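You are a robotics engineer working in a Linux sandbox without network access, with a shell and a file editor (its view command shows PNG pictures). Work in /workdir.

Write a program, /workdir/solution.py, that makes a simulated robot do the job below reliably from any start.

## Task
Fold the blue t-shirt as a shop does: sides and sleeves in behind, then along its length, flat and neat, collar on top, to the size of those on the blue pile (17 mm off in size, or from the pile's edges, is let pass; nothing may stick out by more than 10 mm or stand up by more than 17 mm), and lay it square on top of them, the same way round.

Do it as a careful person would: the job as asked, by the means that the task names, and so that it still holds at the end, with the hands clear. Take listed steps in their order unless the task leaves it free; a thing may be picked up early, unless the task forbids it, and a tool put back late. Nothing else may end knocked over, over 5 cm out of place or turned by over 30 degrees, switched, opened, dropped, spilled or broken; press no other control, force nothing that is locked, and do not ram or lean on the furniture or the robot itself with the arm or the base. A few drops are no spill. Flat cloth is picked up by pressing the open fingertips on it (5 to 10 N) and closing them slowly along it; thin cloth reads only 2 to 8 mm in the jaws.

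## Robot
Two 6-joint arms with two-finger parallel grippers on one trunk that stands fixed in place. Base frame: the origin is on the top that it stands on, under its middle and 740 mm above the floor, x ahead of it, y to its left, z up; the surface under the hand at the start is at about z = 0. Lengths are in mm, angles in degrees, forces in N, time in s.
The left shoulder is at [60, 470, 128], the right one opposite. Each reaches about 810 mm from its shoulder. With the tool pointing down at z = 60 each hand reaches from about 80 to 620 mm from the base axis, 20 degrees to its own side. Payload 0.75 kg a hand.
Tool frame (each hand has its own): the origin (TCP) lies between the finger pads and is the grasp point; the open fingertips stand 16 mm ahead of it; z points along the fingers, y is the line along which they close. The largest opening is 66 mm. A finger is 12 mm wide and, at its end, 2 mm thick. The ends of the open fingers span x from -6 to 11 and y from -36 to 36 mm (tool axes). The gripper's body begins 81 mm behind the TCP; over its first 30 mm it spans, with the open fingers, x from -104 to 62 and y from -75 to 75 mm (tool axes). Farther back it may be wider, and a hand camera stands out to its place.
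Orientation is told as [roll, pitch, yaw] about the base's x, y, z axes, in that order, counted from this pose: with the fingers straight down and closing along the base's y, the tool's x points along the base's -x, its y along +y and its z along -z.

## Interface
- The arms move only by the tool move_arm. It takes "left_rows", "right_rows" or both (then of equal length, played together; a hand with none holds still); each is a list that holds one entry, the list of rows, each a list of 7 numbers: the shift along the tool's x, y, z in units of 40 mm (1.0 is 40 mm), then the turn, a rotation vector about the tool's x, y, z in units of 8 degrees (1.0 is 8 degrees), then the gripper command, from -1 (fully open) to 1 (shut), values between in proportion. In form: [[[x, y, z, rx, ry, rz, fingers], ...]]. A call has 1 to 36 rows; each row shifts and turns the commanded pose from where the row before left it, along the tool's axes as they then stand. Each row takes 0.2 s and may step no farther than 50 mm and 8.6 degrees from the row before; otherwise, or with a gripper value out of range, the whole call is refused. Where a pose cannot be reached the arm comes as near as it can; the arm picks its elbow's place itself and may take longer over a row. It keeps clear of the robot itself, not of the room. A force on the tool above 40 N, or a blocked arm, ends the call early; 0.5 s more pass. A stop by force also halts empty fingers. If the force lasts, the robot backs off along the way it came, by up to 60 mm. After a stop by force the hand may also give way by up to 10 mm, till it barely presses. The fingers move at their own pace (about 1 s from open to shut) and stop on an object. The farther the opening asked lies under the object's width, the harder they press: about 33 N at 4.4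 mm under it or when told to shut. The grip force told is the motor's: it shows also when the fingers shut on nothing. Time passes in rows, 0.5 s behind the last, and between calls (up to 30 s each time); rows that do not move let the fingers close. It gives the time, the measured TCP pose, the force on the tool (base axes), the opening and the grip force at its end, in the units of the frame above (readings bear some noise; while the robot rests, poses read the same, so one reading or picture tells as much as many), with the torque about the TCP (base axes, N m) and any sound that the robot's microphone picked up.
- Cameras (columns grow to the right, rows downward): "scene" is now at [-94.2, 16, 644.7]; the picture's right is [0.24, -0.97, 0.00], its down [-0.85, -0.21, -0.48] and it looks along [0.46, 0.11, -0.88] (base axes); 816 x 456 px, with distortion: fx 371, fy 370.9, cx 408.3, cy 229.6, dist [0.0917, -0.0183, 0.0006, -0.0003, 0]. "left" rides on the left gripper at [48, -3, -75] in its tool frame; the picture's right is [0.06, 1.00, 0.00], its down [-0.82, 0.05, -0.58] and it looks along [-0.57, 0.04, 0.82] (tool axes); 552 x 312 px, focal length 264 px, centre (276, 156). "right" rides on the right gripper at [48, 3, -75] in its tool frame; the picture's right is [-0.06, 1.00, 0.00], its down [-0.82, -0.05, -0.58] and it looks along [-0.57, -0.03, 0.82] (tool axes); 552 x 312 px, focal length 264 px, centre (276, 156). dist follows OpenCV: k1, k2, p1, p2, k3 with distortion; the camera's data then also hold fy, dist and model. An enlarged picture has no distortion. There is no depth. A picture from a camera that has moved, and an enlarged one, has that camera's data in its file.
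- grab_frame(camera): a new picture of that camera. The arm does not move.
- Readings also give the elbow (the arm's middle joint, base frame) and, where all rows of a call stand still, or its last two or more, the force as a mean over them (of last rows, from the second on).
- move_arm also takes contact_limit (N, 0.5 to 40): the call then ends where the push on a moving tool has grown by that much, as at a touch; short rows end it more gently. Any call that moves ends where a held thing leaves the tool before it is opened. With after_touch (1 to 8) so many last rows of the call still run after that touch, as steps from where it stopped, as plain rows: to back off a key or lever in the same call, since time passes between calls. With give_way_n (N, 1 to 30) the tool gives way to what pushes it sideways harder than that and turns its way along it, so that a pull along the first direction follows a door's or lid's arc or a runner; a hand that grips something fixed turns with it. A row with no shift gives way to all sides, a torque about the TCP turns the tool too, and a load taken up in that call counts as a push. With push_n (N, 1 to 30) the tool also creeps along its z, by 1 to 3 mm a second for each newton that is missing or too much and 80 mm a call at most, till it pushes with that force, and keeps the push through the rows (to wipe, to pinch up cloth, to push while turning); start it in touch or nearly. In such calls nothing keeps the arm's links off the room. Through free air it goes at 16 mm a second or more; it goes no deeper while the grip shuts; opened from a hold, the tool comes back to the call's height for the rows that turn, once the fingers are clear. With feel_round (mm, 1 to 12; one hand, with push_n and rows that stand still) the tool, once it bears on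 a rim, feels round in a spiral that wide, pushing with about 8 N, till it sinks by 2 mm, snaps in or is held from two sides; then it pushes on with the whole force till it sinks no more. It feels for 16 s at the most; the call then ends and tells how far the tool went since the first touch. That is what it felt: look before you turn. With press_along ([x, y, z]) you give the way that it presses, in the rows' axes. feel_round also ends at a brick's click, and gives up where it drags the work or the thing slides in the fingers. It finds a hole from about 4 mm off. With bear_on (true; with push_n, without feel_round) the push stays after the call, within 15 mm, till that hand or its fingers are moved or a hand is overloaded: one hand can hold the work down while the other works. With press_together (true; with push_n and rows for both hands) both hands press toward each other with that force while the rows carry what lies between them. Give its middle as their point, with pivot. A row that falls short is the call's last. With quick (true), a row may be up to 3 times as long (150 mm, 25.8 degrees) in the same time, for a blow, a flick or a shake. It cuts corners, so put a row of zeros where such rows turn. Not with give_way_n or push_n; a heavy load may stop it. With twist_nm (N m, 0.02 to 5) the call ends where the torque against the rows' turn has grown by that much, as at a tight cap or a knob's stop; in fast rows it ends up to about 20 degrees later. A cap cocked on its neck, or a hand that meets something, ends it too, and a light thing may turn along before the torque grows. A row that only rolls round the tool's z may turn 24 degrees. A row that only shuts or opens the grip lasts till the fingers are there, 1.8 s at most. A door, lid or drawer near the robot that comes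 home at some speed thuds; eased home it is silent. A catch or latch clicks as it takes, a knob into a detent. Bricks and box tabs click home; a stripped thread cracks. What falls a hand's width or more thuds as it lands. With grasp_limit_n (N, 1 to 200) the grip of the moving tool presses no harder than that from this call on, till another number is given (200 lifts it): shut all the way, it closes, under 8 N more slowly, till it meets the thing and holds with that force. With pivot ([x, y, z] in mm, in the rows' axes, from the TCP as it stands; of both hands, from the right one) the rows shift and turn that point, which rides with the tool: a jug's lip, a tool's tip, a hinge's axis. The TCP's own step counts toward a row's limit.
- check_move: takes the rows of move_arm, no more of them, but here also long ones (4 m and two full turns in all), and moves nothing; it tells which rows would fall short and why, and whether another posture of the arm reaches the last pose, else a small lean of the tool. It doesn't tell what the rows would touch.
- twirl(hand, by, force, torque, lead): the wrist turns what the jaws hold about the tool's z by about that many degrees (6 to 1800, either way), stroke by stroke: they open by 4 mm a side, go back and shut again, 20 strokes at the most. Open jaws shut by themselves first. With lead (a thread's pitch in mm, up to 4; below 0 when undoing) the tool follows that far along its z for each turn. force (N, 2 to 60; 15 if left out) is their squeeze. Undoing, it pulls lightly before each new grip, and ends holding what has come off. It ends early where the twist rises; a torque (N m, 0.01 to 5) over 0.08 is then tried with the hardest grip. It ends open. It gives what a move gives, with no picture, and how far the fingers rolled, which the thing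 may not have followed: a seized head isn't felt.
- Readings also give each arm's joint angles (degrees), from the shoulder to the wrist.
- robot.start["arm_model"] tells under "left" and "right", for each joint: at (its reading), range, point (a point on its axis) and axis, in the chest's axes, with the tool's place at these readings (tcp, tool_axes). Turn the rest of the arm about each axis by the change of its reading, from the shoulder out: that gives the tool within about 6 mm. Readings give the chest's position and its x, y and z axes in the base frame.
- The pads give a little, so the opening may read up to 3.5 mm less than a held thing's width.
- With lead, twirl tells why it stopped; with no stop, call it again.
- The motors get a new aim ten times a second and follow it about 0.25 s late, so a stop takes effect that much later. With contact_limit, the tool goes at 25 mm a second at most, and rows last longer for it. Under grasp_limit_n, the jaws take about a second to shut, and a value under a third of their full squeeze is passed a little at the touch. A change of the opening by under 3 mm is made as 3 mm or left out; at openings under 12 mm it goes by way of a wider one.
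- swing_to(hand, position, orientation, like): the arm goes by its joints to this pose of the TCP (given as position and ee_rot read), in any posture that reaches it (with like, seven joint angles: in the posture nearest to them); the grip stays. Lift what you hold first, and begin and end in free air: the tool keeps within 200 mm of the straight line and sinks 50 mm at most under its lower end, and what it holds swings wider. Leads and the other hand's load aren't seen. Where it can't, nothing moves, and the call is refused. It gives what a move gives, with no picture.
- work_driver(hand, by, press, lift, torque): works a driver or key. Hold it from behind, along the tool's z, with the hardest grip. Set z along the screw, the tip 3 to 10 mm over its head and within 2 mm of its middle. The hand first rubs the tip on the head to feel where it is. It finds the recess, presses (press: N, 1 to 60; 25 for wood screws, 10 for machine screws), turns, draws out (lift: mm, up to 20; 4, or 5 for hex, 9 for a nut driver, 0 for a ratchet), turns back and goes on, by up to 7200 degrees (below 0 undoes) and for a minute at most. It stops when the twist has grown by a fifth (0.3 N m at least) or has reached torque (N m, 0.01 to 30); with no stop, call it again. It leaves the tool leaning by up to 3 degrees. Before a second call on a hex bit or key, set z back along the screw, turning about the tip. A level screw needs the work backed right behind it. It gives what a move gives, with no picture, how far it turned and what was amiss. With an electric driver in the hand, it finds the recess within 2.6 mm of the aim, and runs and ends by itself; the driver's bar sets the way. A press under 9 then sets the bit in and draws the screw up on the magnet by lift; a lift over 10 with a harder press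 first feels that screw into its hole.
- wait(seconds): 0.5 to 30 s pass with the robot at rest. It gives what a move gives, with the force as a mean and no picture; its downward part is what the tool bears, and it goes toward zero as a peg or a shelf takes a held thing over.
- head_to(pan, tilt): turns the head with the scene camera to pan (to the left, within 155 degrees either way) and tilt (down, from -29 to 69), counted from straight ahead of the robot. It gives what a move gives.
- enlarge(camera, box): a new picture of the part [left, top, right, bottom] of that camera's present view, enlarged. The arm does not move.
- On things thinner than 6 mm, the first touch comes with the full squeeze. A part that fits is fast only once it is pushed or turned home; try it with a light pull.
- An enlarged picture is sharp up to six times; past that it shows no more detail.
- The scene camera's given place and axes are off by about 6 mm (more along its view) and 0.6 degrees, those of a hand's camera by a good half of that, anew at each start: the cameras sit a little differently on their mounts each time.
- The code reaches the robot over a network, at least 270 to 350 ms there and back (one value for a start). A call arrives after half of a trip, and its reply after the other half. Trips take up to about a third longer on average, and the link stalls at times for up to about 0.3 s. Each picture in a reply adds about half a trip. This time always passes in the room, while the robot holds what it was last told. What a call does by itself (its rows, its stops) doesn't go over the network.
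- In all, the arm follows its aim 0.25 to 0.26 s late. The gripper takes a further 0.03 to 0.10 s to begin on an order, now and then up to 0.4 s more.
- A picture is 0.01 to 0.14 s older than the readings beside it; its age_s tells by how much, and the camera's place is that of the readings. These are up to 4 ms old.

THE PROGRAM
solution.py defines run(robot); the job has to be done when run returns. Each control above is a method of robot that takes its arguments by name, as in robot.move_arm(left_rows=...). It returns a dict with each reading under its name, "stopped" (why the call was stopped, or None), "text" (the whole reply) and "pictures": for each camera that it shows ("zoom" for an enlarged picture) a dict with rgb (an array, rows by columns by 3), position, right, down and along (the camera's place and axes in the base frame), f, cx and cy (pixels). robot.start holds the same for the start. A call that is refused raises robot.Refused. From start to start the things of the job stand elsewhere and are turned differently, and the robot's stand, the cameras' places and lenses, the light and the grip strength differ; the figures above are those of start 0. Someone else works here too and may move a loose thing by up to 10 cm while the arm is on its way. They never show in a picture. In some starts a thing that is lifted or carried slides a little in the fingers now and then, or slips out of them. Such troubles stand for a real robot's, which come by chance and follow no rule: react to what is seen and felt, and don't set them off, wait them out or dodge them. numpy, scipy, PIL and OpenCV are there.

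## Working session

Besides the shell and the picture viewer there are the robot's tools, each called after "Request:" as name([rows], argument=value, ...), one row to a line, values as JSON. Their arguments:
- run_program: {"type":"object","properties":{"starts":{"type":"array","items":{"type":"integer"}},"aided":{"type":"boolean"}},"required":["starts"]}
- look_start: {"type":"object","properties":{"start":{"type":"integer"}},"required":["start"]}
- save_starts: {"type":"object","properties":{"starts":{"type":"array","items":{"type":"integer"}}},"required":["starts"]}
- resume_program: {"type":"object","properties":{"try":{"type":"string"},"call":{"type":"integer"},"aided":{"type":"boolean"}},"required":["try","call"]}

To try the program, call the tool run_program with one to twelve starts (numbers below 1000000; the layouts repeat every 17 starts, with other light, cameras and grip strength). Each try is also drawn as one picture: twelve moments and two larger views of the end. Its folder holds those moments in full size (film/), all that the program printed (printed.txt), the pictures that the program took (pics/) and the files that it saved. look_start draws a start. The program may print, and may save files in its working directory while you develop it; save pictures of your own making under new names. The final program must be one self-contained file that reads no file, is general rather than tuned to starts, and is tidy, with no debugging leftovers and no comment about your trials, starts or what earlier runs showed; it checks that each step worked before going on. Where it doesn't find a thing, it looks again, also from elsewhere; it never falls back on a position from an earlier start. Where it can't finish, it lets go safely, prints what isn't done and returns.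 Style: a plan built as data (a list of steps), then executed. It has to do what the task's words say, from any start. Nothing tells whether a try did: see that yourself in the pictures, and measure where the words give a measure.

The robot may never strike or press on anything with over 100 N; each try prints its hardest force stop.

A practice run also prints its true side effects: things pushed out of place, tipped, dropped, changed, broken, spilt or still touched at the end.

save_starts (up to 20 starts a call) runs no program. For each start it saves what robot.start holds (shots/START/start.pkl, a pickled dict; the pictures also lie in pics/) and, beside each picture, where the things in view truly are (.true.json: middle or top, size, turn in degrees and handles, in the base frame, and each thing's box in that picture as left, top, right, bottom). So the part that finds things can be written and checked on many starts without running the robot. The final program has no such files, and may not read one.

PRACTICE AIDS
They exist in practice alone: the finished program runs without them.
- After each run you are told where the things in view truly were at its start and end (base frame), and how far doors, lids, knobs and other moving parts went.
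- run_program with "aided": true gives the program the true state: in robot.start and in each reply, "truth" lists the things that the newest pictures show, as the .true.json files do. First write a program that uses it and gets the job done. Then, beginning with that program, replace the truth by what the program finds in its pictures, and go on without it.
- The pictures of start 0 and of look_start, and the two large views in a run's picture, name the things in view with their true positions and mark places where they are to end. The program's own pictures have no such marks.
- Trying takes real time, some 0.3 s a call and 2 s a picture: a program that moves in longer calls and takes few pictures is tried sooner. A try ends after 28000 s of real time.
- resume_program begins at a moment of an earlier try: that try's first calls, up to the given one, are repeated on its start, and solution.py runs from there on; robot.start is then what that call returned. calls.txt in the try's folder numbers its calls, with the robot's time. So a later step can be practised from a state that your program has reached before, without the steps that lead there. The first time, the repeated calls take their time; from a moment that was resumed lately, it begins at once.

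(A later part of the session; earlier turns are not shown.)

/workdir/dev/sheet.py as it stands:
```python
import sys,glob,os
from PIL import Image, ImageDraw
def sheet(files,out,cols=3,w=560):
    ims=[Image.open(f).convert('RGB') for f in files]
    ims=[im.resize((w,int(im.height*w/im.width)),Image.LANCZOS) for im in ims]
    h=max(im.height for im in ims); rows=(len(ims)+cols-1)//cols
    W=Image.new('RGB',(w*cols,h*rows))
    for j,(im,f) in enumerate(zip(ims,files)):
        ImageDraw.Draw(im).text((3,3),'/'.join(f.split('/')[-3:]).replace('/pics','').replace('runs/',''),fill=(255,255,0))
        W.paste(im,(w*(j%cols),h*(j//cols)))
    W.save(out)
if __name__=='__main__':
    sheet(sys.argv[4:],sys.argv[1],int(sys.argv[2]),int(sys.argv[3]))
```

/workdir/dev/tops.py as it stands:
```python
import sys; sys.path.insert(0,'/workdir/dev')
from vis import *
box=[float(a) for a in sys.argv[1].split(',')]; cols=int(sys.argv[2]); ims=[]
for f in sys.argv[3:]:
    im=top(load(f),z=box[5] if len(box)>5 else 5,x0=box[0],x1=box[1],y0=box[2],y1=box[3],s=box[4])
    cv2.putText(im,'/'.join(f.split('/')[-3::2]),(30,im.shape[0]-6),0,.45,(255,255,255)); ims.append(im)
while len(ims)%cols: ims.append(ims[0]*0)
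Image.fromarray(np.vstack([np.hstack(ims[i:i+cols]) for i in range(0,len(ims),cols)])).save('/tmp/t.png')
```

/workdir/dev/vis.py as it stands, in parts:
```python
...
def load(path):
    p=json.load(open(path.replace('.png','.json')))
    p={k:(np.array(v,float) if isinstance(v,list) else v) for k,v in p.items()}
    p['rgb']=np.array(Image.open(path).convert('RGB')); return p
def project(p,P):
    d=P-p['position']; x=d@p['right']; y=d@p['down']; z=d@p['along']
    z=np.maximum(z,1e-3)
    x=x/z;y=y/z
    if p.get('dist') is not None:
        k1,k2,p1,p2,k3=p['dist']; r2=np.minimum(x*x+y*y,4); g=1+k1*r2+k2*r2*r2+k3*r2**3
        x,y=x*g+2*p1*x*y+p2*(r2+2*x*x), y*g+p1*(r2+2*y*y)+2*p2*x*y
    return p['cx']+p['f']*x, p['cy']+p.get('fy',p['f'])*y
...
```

View /workdir/runs/005_start1/film.png

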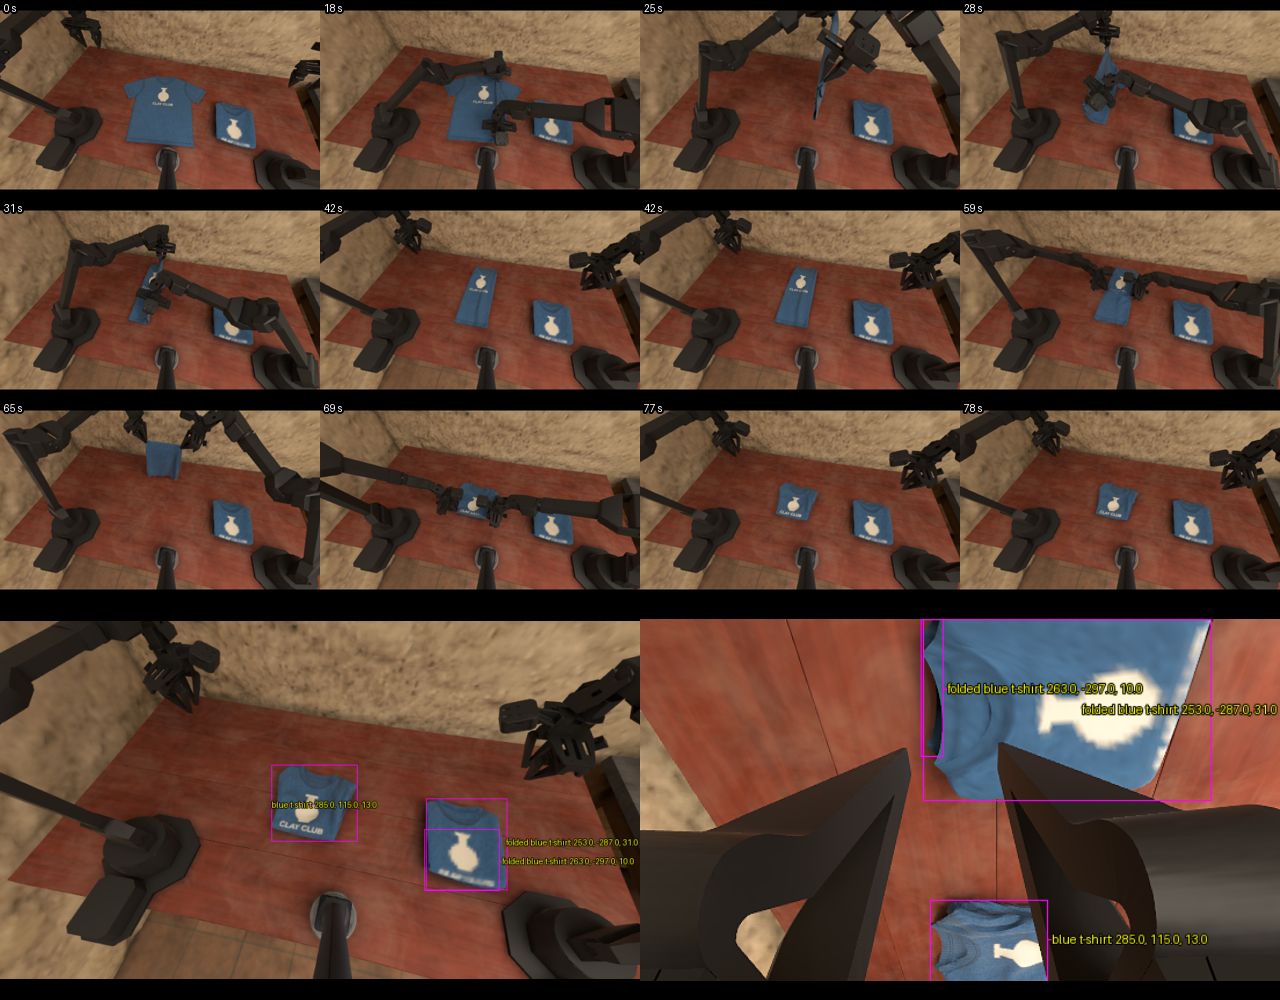

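```bash
cd /workdir; F=""; for s in 0 1 5 8 11 13; do F="$F $(ls runs/005_start$s/pics/*zoom.png | head -1)"; done; python3 dev/tops.py 80,640,-70,290,0.9,8 3 $F; cp /tmp/t.png /tmp/a.png;  F=""; for s in 0 1 5 8 11 13; do F="$F $(ls runs/005_start$s/pics/*zoom.png | tail -1)"; done; python3 dev/tops.py 80,500,-70,290,0.9,15 3 $F
```

```text
(no output)
```

View /tmp/a.png

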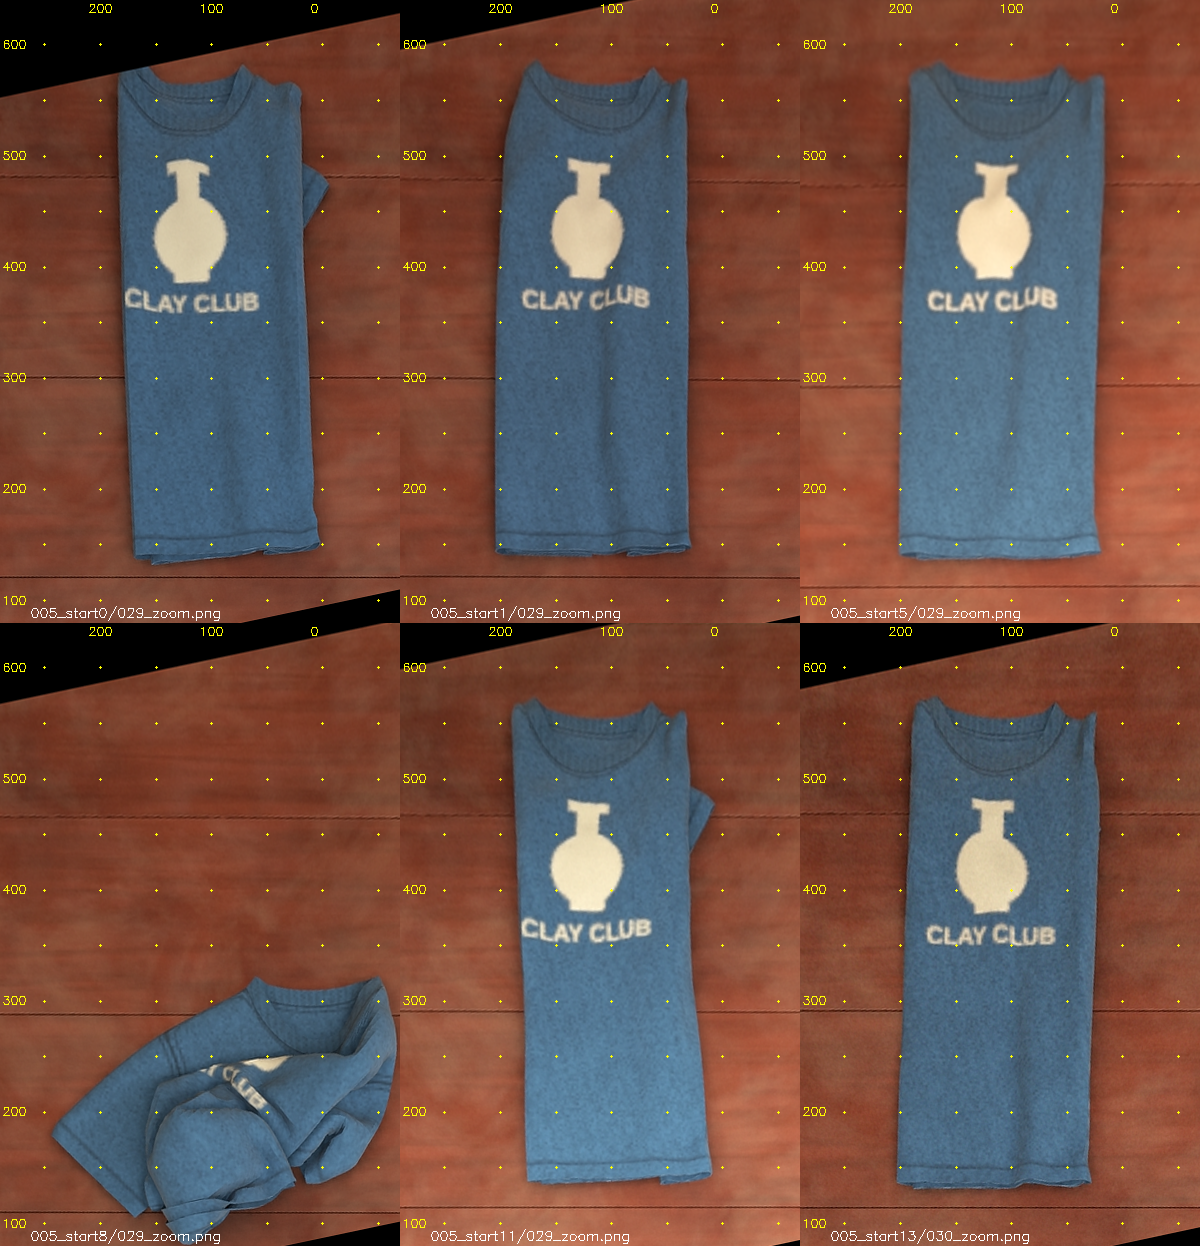

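View /tmp/t.png

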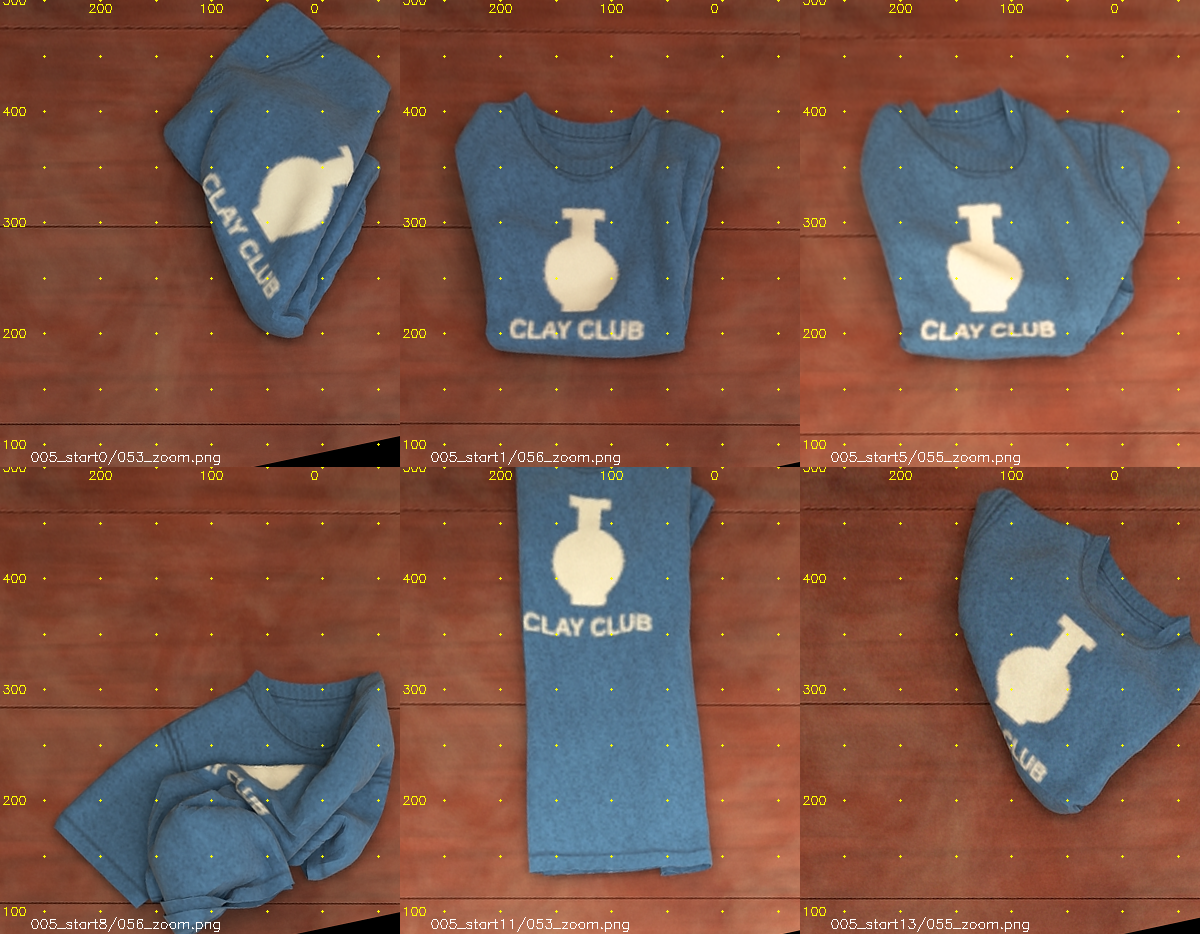

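```bash
cd /workdir; f(){ sed -E 's/ T=\[[^]]*\]//; s/ q=\[[^]]*\]//; s/ real=[0-9.]+//; s/\{\} //; s/, \[[^]]*\], [0-9.]+\)/)/g; s/ r=\[[^]]*\]//' $1; }; echo == 8; f runs/005_start8/printed.txt | sed -n 2,32p; echo == 11;  f runs/005_start11/printed.txt | awk '/over n=/{c++} c==2' | head -24;  echo == 0;  f runs/005_start0/printed.txt | awk '/over n=/{c++} c==2' | head -24
```

```text
== 8
[2] over n=25 cmd={'left': ([483.3, 28.2, 50.0]), 'right': ([91.4, 24.6, 50.0])} t=7.1 stop=None
   left tip=[485.1, 29.8, 45.9] F=[-12.4, 14.0, -2.0] w=36.0 gf=0.0
   right tip=[91.7, 22.7, 51.5] F=[-3.1, -12.6, -0.8] w=36.0 gf=0.1
[3] hover n=2 cmd={'left': ([483.3, 28.2, 20.0]), 'right': ([91.4, 24.6, 20.0])} t=8.4 stop=None
   left tip=[486.6, 28.9, 21.5] F=[1.3, -3.5, 3.8] w=36.0 gf=0.1
   right tip=[93.3, 28.6, 25.6] F=[0.2, 2.5, 4.0] w=36.0 gf=0.1
[4] press n=3 cmd={'left': ([481.1, 27.7, -8.0]), 'right': ([90.0, 21.9, -8.0])} t=9.8 stop=None
   left tip=[488.8, 27.0, 2.3] F=[6.7, -8.4, 13.8] w=36.3 gf=0.3
   right tip=[92.9, 27.2, 5.5] F=[2.6, 5.9, 15.1] w=36.5 gf=0.9
[7] close n=6 cmd={'left': ([481.1, 27.7, -9.2]), 'right': ([90.0, 21.9, -9.2])} t=18.4 stop=None
   left tip=[490.6, 29.4, 0.1] F=[8.0, -8.7, 13.0] w=0.0 gf=18.4
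   right tip=[93.1, 27.9, 5.7] F=[-0.8, -1.5, 11.7] w=7.0 gf=4.8
[10] raise n=4 cmd={'left': ([483.1, 53.2, 50.0]), 'right': ([95.1, 49.7, 50.0])} t=21.1 stop=None
   left tip=[485.1, 55.1, 32.2] F=[12.5, -14.6, -2.2] w=0.0 gf=17.4
   right tip=[97.8, 46.2, 50.6] F=[-4.0, -14.3, 0.1] w=3.5 gf=22.2
   resync left [  1.9   1.9 -13.8]
   resync right [ 2.7 -3.5  4.6]
[11] hang n=15 cmd={'right': ([156.0, -10.0, 365.0]), 'left': ([544.0, -10.0, 365.0])} t=24.9 stop=None
   right tip=[156.3, -7.2, 355.1] F=[5.6, 14.3, 8.9] w=3.3 gf=21.6
   left tip=[543.7, -9.0, 375.4] F=[-2.0, 1.5, 1.9] w=0.0 gf=17.9
[13] lay1 n=11 cmd={'right': ([156.0, 215.0, 175.0]), 'left': ([544.0, 215.0, 175.0])} t=28.6 stop=None
   right tip=[155.6, 212.9, 170.7] F=[-5.4, -18.6, -3.7] w=3.2 gf=21.8
   left tip=[546.8, 217.7, 171.5] F=[3.2, -1.0, -4.1] w=0.0 gf=17.0
[15] lay2 n=5 cmd={'right': ([156.0, 122.0, 92.0]), 'left': ([544.0, 122.0, 92.0])} t=31.1 stop=None
   right tip=[156.0, 122.1, 91.9] F=[-1.7, -7.2, -1.0] w=3.2 gf=21.9
   left tip=[544.3, 124.3, 102.8] F=[-12.8, 11.4, -2.8] w=0.0 gf=17.3
[17] lay3 n=7 cmd={'right': ([156.0, 27.0, 8.0]), 'left': ([544.0, 27.0, 8.0])} t=33.8 stop=None
   right tip=[151.2, 34.4, 11.7] F=[4.4, 13.8, 9.9] w=3.3 gf=22.0
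   left tip=[545.0, 28.3, 24.1] F=[0.7, -0.6, 2.8] w=0.0 gf=17.8
[21] open n=3 cmd={'left': ([544.0, 27.0, 9.0]), 'right': ([156.0, 27.0, 9.0])} t=42.4 stop=None
   left tip=[544.5, 29.3, 17.3] F=[7.1, -7.8, 1.4] w=24.0 gf=0.1
== 11
[3] hover n=2 cmd={'left': ([484.5, 126.3, 20.0]), 'right': ([109.4, 12.3, 20.0])} t=8.9 stop=None
   left tip=[487.2, 127.1, 23.2] F=[2.5, -2.0, 3.7] w=36.0 gf=0.1
   right tip=[113.3, 11.0, 18.0] F=[0.7, 2.9, 3.6] w=36.0 gf=0.0
[4] press n=3 cmd={'left': ([482.6, 125.7, -8.0]), 'right': ([106.7, 13.2, -8.0])} t=10.3 stop=None
   left tip=[488.8, 125.2, 2.3] F=[7.3, -6.1, 13.5] w=35.6 gf=0.2
   right tip=[112.9, 16.6, 9.8] F=[2.5, 0.8, 25.7] w=35.0 gf=0.0
[7] close n=6 cmd={'left': ([482.6, 125.7, -9.2]), 'right': ([106.7, 13.2, -9.2])} t=18.9 stop=None
   left tip=[489.2, 123.3, 2.4] F=[3.6, -2.3, 13.6] w=3.3 gf=32.5
   right tip=[110.3, 21.0, 9.5] F=[-0.8, -0.6, 22.0] w=4.3 gf=7.8
[10] raise n=4 cmd={'left': ([477.2, 150.2, 50.0]), 'right': ([106.0, 37.3, 50.0])} t=21.4 stop=None
   left tip=[478.3, 150.6, 36.6] F=[13.4, -10.9, -1.7] w=3.3 gf=32.4
   right tip=[112.7, 32.4, 43.1] F=[-3.4, -15.6, -0.5] w=4.0 gf=6.1
   resync left [ 1.1  0.4 -9.4]
   resync right [ 6.7 -4.9 -2.9]
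[11] hang n=16 cmd={'right': ([156.0, -10.0, 365.0]), 'left': ([544.0, -10.0, 365.0])} t=25.5 stop=None
   right tip=[157.8, -2.0, 352.1] F=[7.4, 14.0, 9.2] w=4.0 gf=5.5
   left tip=[545.6, -14.0, 367.6] F=[7.3, -7.4, 6.1] w=3.0 gf=33.8
[13] lay1 n=10 cmd={'right': ([156.0, 215.0, 175.0]), 'left': ([544.0, 215.0, 175.0])} t=28.8 stop=None
   right tip=[158.0, 211.8, 162.4] F=[-5.5, -19.1, -3.1] w=3.6 gf=5.2
   left tip=[546.5, 215.4, 186.6] F=[-3.1, 1.4, 0.8] w=3.0 gf=33.1
[15] lay2 n=6 cmd={'right': ([156.0, 122.0, 92.0]), 'left': ([544.0, 122.0, 92.0])} t=31.6 stop=None
   right tip=[162.7, 121.6, 85.7] F=[1.7, 5.0, 2.1] w=3.6 gf=4.8
   left tip=[544.9, 123.6, 98.2] F=[-7.8, 5.6, -0.8] w=3.0 gf=32.5
[17] lay3 n=7 cmd={'right': ([156.0, 27.0, 8.0]), 'left': ([544.0, 27.0, 8.0])} t=34.3 stop=None
== 0
[3] hover n=2 cmd={'left': ([476.5, 95.8, 20.0]), 'right': ([87.3, 48.6, 20.0])} t=8.6 stop=None
   left tip=[479.2, 95.2, 23.4] F=[3.1, -2.0, 3.8] w=36.0 gf=0.0
   right tip=[91.4, 46.7, 16.7] F=[1.1, 2.0, 3.8] w=36.0 gf=0.0
[4] press n=3 cmd={'left': ([474.5, 96.2, -8.0]), 'right': ([84.5, 50.0, -8.0])} t=10.0 stop=None
   left tip=[480.6, 93.9, 4.6] F=[7.6, -6.7, 16.2] w=35.4 gf=0.0
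   right tip=[90.6, 51.5, 3.6] F=[2.2, 0.1, 16.8] w=35.4 gf=0.1
[7] close n=6 cmd={'left': ([474.5, 96.2, -9.2]), 'right': ([84.5, 50.0, -9.2])} t=19.4 stop=None
   left tip=[477.6, 90.4, 3.6] F=[-7.1, 5.0, 11.7] w=2.1 gf=32.7
   right tip=[88.9, 54.4, 3.7] F=[-0.5, -2.2, 18.3] w=3.9 gf=9.8
[10] raise n=4 cmd={'left': ([473.5, 120.6, 50.0]), 'right': ([88.3, 73.9, 50.0])} t=21.9 stop=None
   left tip=[475.1, 119.7, 35.6] F=[15.3, -12.7, -1.5] w=2.1 gf=32.9
   right tip=[94.9, 70.7, 42.2] F=[-4.5, -17.3, -0.3] w=3.6 gf=8.7
   resync left [  1.6  -0.9 -10.4]
   resync right [ 6.7 -3.2 -3.8]
[11] hang n=15 cmd={'right': ([156.0, -10.0, 365.0]), 'left': ([544.0, -10.0, 365.0])} t=25.8 stop=None
   right tip=[160.1, -3.6, 355.8] F=[7.4, 16.5, 10.0] w=3.3 gf=8.5
   left tip=[545.7, -9.4, 371.8] F=[-4.2, 3.9, -2.7] w=1.8 gf=32.3
[13] lay1 n=10 cmd={'right': ([156.0, 215.0, 175.0]), 'left': ([544.0, 215.0, 175.0])} t=29.1 stop=None
   right tip=[158.2, 213.6, 169.1] F=[-3.5, -13.7, -1.4] w=3.3 gf=8.0
   left tip=[546.0, 215.3, 186.7] F=[-6.0, 2.1, -1.5] w=1.8 gf=33.2
[15] lay2 n=5 cmd={'right': ([156.0, 122.0, 92.0]), 'left': ([544.0, 122.0, 92.0])} t=31.6 stop=None
   right tip=[159.1, 121.0, 88.7] F=[-6.4, -19.4, -3.3] w=3.3 gf=7.7
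   left tip=[541.8, 121.4, 103.2] F=[-13.7, 9.2, -1.8] w=1.8 gf=32.8
[17] lay3 n=7 cmd={'right': ([156.0, 27.0, 8.0]), 'left': ([544.0, 27.0, 8.0])} t=34.6 stop=None
```

```bash
cd /workdir; python3 dev/sheet.py /tmp/t.png 4 400 runs/005_start{8,1,0,11}/pics/006_left.png runs/005_start{8,1,0,11}/pics/010_left.png runs/005_start{8,1,0,11}/pics/007_right.png runs/005_start{8,1,0,11}/pics/011_right.png; ls runs/005_start11/pics runs/005_start0/pics | grep png | tr '\n' ' '
```

```text
000_left.png 000_right.png 000_scene.png 006_left.png 007_right.png 010_left.png 011_right.png 015_scene.png 017_scene.png 019_scene.png 021_scene.png 022_left.png 023_right.png 028_scene.png 029_zoom.png 035_left.png 036_right.png 038_left.png 039_right.png 043_scene.png 045_scene.png 046_left.png 047_right.png 052_scene.png 053_zoom.png 000_left.png 000_right.png 000_scene.png 006_left.png 007_right.png 010_left.png 011_right.png 015_scene.png 017_scene.png 019_scene.png 021_scene.png 022_left.png 023_right.png 028_scene.png 029_zoom.png 035_left.png 036_right.png 038_left.png 039_right.png 043_scene.png 045_scene.png 046_left.png 047_right.png 052_scene.png 053_zoom.png 
```

View /tmp/t.png

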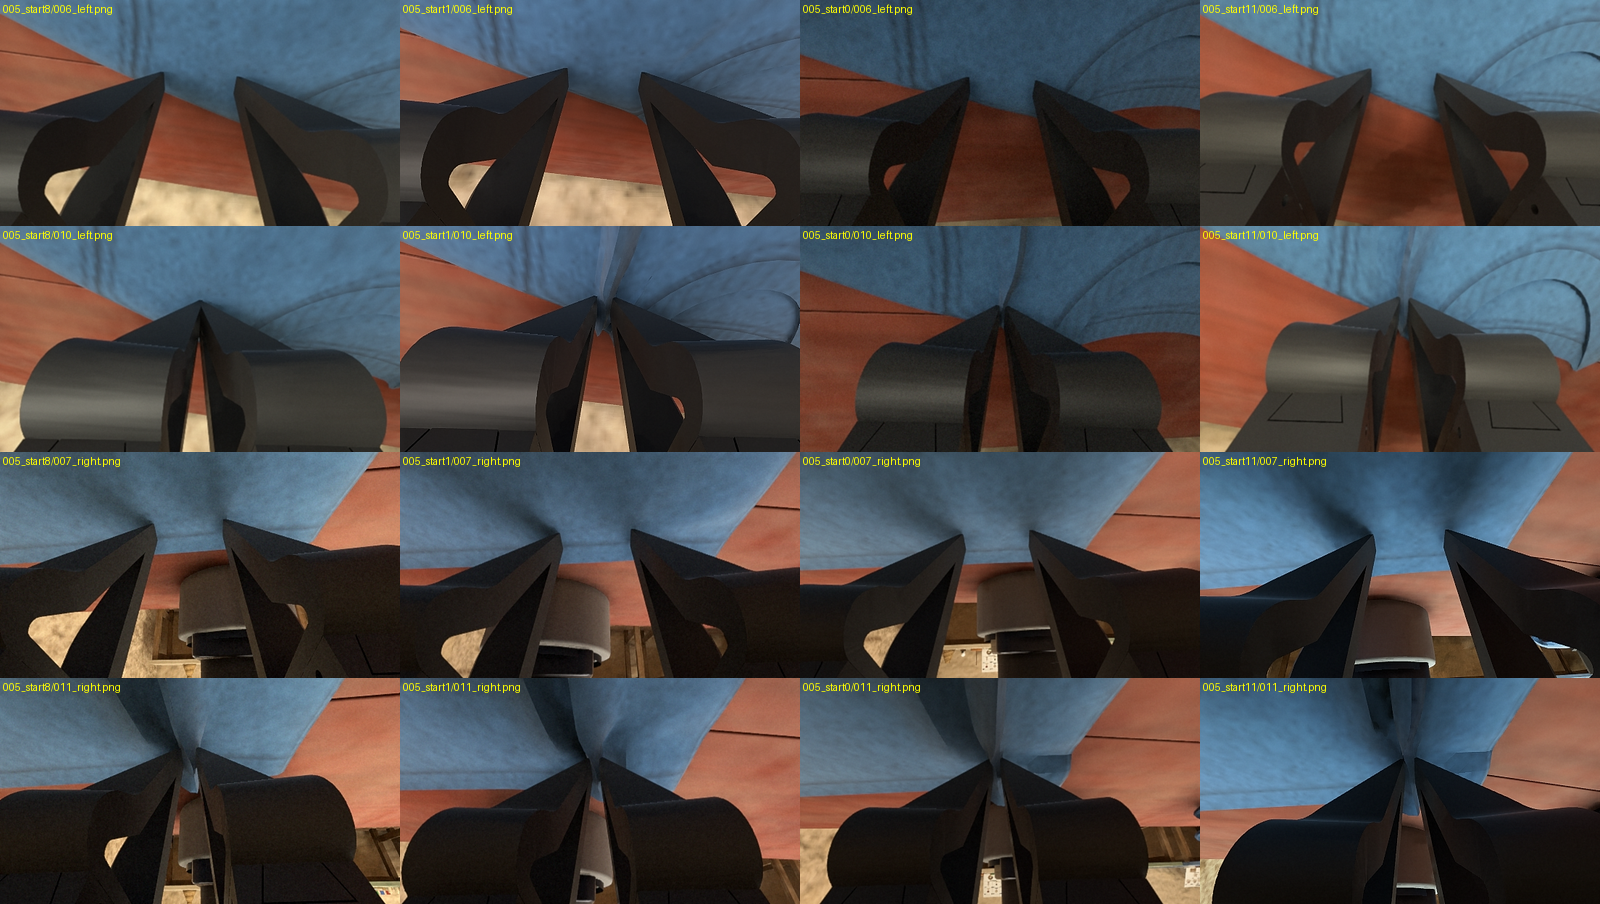

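```bash
cd /workdir; grep -h -A2 "push_n" runs/00[234]*/printed.txt | cut -c1-250 | head -50; grep -n push_n dev/*.py | head; cat runs/005_start8/calls.txt | cut -c1-200 | sed -n 20,36p
```

```text
push n=8 {'push_n': 7} real=16.0 cmd=[('left', [464.7, 285.5, 25.0])] t=11.7 stop=None pics=[]
   left p=[468.3, 284.9, 21.1] r=[-0.3, -0.7, 6.5] F=[-1.0, 1.3, 11.2] w=65.7 gf=0.0 q=[24.4, 26.2, 0.0, 93.8, -0.1, 59.2, 30.9]
time_s: 11.7
--
close n=10 {'push_n': 7} real=49.4 cmd=[('left', [464.7, 285.5, 25.0])] t=17.9 stop=None pics=[]
   left p=[468.3, 281.9, 18.7] r=[-0.5, -0.9, 6.9] F=[0.7, -1.3, 11.4] w=1.2 gf=32.9 q=[24.8, 26.5, 0.0, 93.9, 0.0, 58.6, 31.6]
time_s: 17.9
20 35.1 s grab_frame
21 42.4 s move_arm
22 43.7 s move_arm
23 47.1 s move_arm
24 47.5 s grab_frame
25 48.0 s enlarge
26 50.7 s move_arm
27 52.0 s move_arm
28 53.4 s move_arm
29 54.4 s move_arm
30 55.5 s move_arm
31 56.5 s move_arm
32 56.9 s grab_frame
33 57.4 s grab_frame
34 59.3 s move_arm
35 59.7 s grab_frame
36 60.2 s grab_frame
```

```bash
cd /workdir; python3 dev/sheet.py /tmp/t.png 3 530 runs/005_start1/pics/{015,017,019,046,048}_scene.png runs/005_start5/pics/045_scene.png  runs/005_start1/pics/{037_left,041_left,042_right}.png
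```

```text
(no output)
```

View /tmp/t.png

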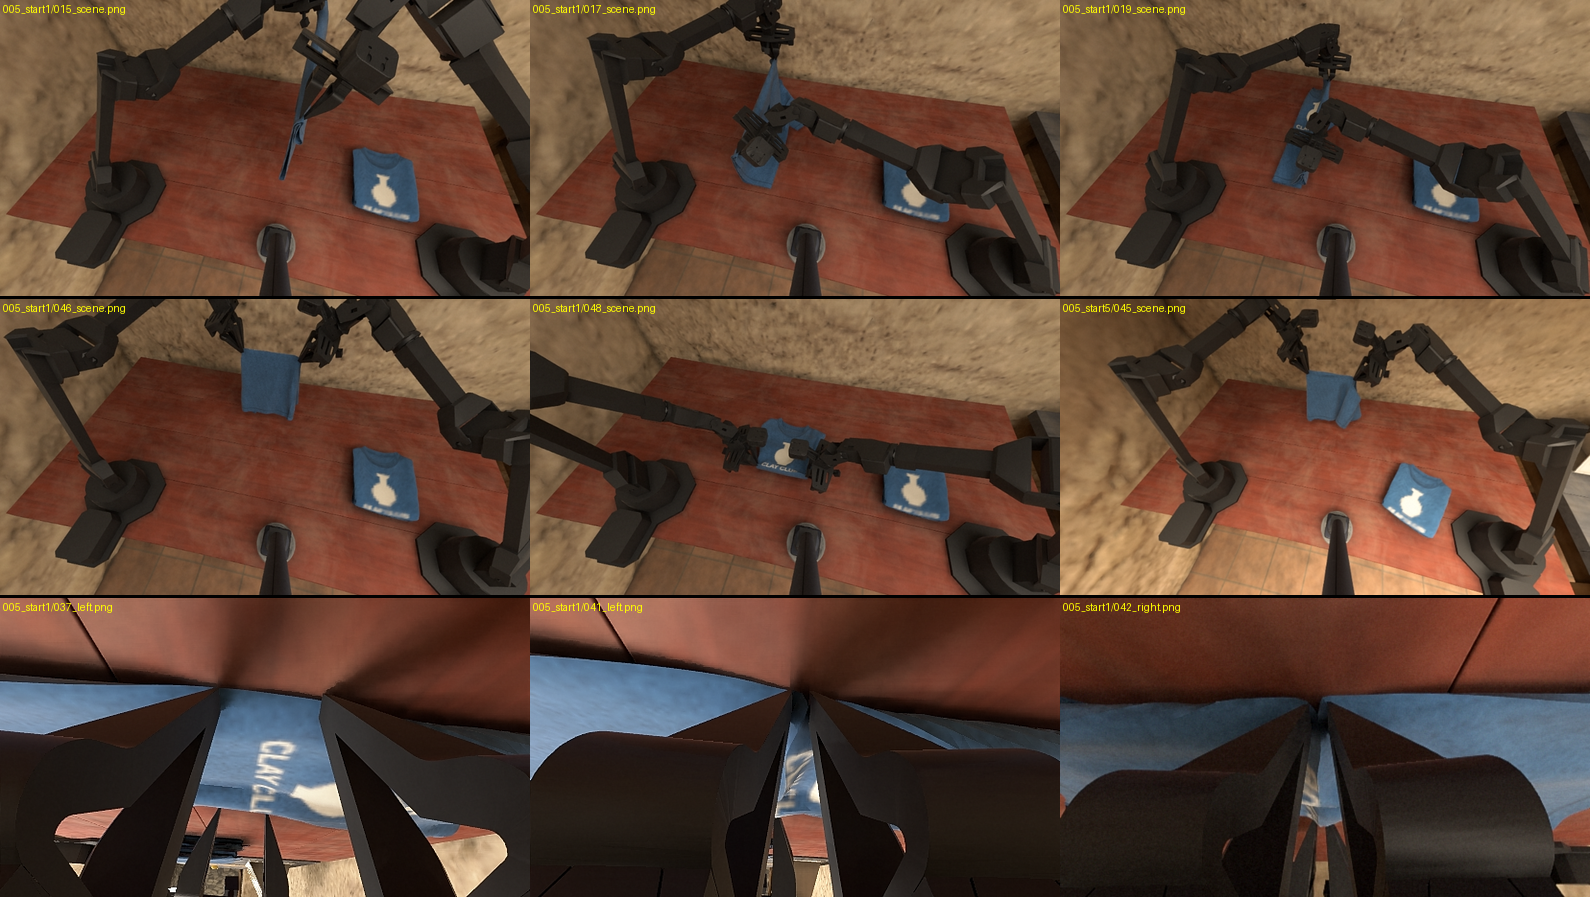

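```bash
cd /workdir; cat > /tmp/c.py <<'E'
import sys; sys.path.insert(0,'dev')
from vis import *
ims=[]
for i in range(17):
    p=load(f'shots/{i}/pics/000_scene.png'); T=json.load(open(f'shots/{i}/pics/000_scene.true.json'))['things']
    t=[t for t in T if t['name']=='blue t-shirt'][0]; c=np.array(t['own_corners'],float)
    o=(c[0]+c[1])/2; v=(c[0]-c[1])/np.linalg.norm(c[0]-c[1]); u=np.array([v[1],-v[0],0])
    def col(P):
        x,y=project(p,np.array(P,float)); x,y=int(x),int(y); r=p['rgb'][max(y-2,0):y+3,max(x-2,0):x+3].reshape(-1,3).mean(0); return r.round().astype(int).tolist(), round(float((r[2]-r[0])/(r[2]+r[0]+20)),2)
    print(i,'cloth',col(o+u*150+v*60),'print',col(o+u*290),'table',col(o+u*490),'mast',col([0,0,150]))
    r=p['rgb'].astype(float); c=(r[...,2]-r[...,0])/(r[...,2]+r[...,0]+20)
    im=p['rgb']//3; im[c>.12]=(0,0,255); im[c<-.2]=(160,0,0); ims.append(cv2.resize(im,(408,228)))
ims=ims[:16]
Image.fromarray(np.vstack([np.hstack(ims[i:i+4]) for i in range(0,16,4)])).save('/tmp/t.png')
E
python3 /tmp/c.py
```

```text
0 cloth ([61, 88, 112], 0.26) print ([204, 191, 160], -0.12) table ([99, 51, 35], -0.42) mast ([36, 32, 30], -0.06)
1 cloth ([58, 79, 100], 0.24) print ([193, 172, 142], -0.14) table ([100, 46, 31], -0.46) mast ([44, 39, 38], -0.06)
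2 cloth ([74, 103, 127], 0.24) print ([231, 210, 173], -0.13) table ([99, 47, 32], -0.44) mast ([38, 33, 30], -0.09)
3 cloth ([72, 100, 123], 0.24) print ([242, 220, 181], -0.14) table ([129, 62, 41], -0.46) mast ([40, 33, 30], -0.12)
4 cloth ([82, 116, 145], 0.26) print ([238, 225, 192], -0.1) table ([93, 45, 31], -0.43) mast ([65, 61, 57], -0.06)
5 cloth ([85, 115, 139], 0.22) print ([250, 225, 184], -0.15) table ([112, 53, 35], -0.46) mast ([45, 38, 34], -0.1)
6 cloth ([70, 98, 124], 0.25) print ([232, 211, 180], -0.12) table ([124, 65, 47], -0.4) mast ([50, 46, 45], -0.04)
7 cloth ([81, 110, 134], 0.23) print ([244, 224, 185], -0.13) table ([123, 61, 41], -0.44) mast ([42, 37, 32], -0.11)
8 cloth ([56, 80, 98], 0.24) print ([183, 168, 137], -0.14) table ([27, 25, 20], -0.1) mast ([44, 41, 37], -0.06)
9 cloth ([75, 109, 134], 0.26) print ([237, 226, 186], -0.12) table ([113, 55, 36], -0.45) mast ([43, 38, 34], -0.09)
10 cloth ([55, 81, 105], 0.28) print ([187, 176, 150], -0.11) table ([79, 39, 26], -0.43) mast ([27, 24, 22], -0.08)
11 cloth ([75, 109, 136], 0.26) print ([223, 209, 173], -0.12) table ([86, 40, 25], -0.47) mast ([49, 47, 44], -0.05)
12 cloth ([75, 111, 137], 0.27) print ([209, 197, 162], -0.12) table ([75, 36, 23], -0.44) mast ([40, 37, 35], -0.05)
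13 cloth ([67, 94, 116], 0.24) print ([211, 192, 158], -0.14) table ([79, 40, 28], -0.4) mast ([47, 45, 40], -0.07)
14 cloth ([86, 128, 158], 0.27) print ([231, 225, 185], -0.11) table ([84, 47, 31], -0.39) mast ([46, 45, 43], -0.03)
15 cloth ([91, 139, 173], 0.29) print ([249, 248, 215], -0.07) table ([92, 46, 31], -0.43) mast ([49, 48, 49], 0.0)
16 cloth ([65, 88, 110], 0.23) print ([204, 181, 149], -0.15) table ([85, 39, 26], -0.45) mast ([31, 25, 23], -0.1)
```

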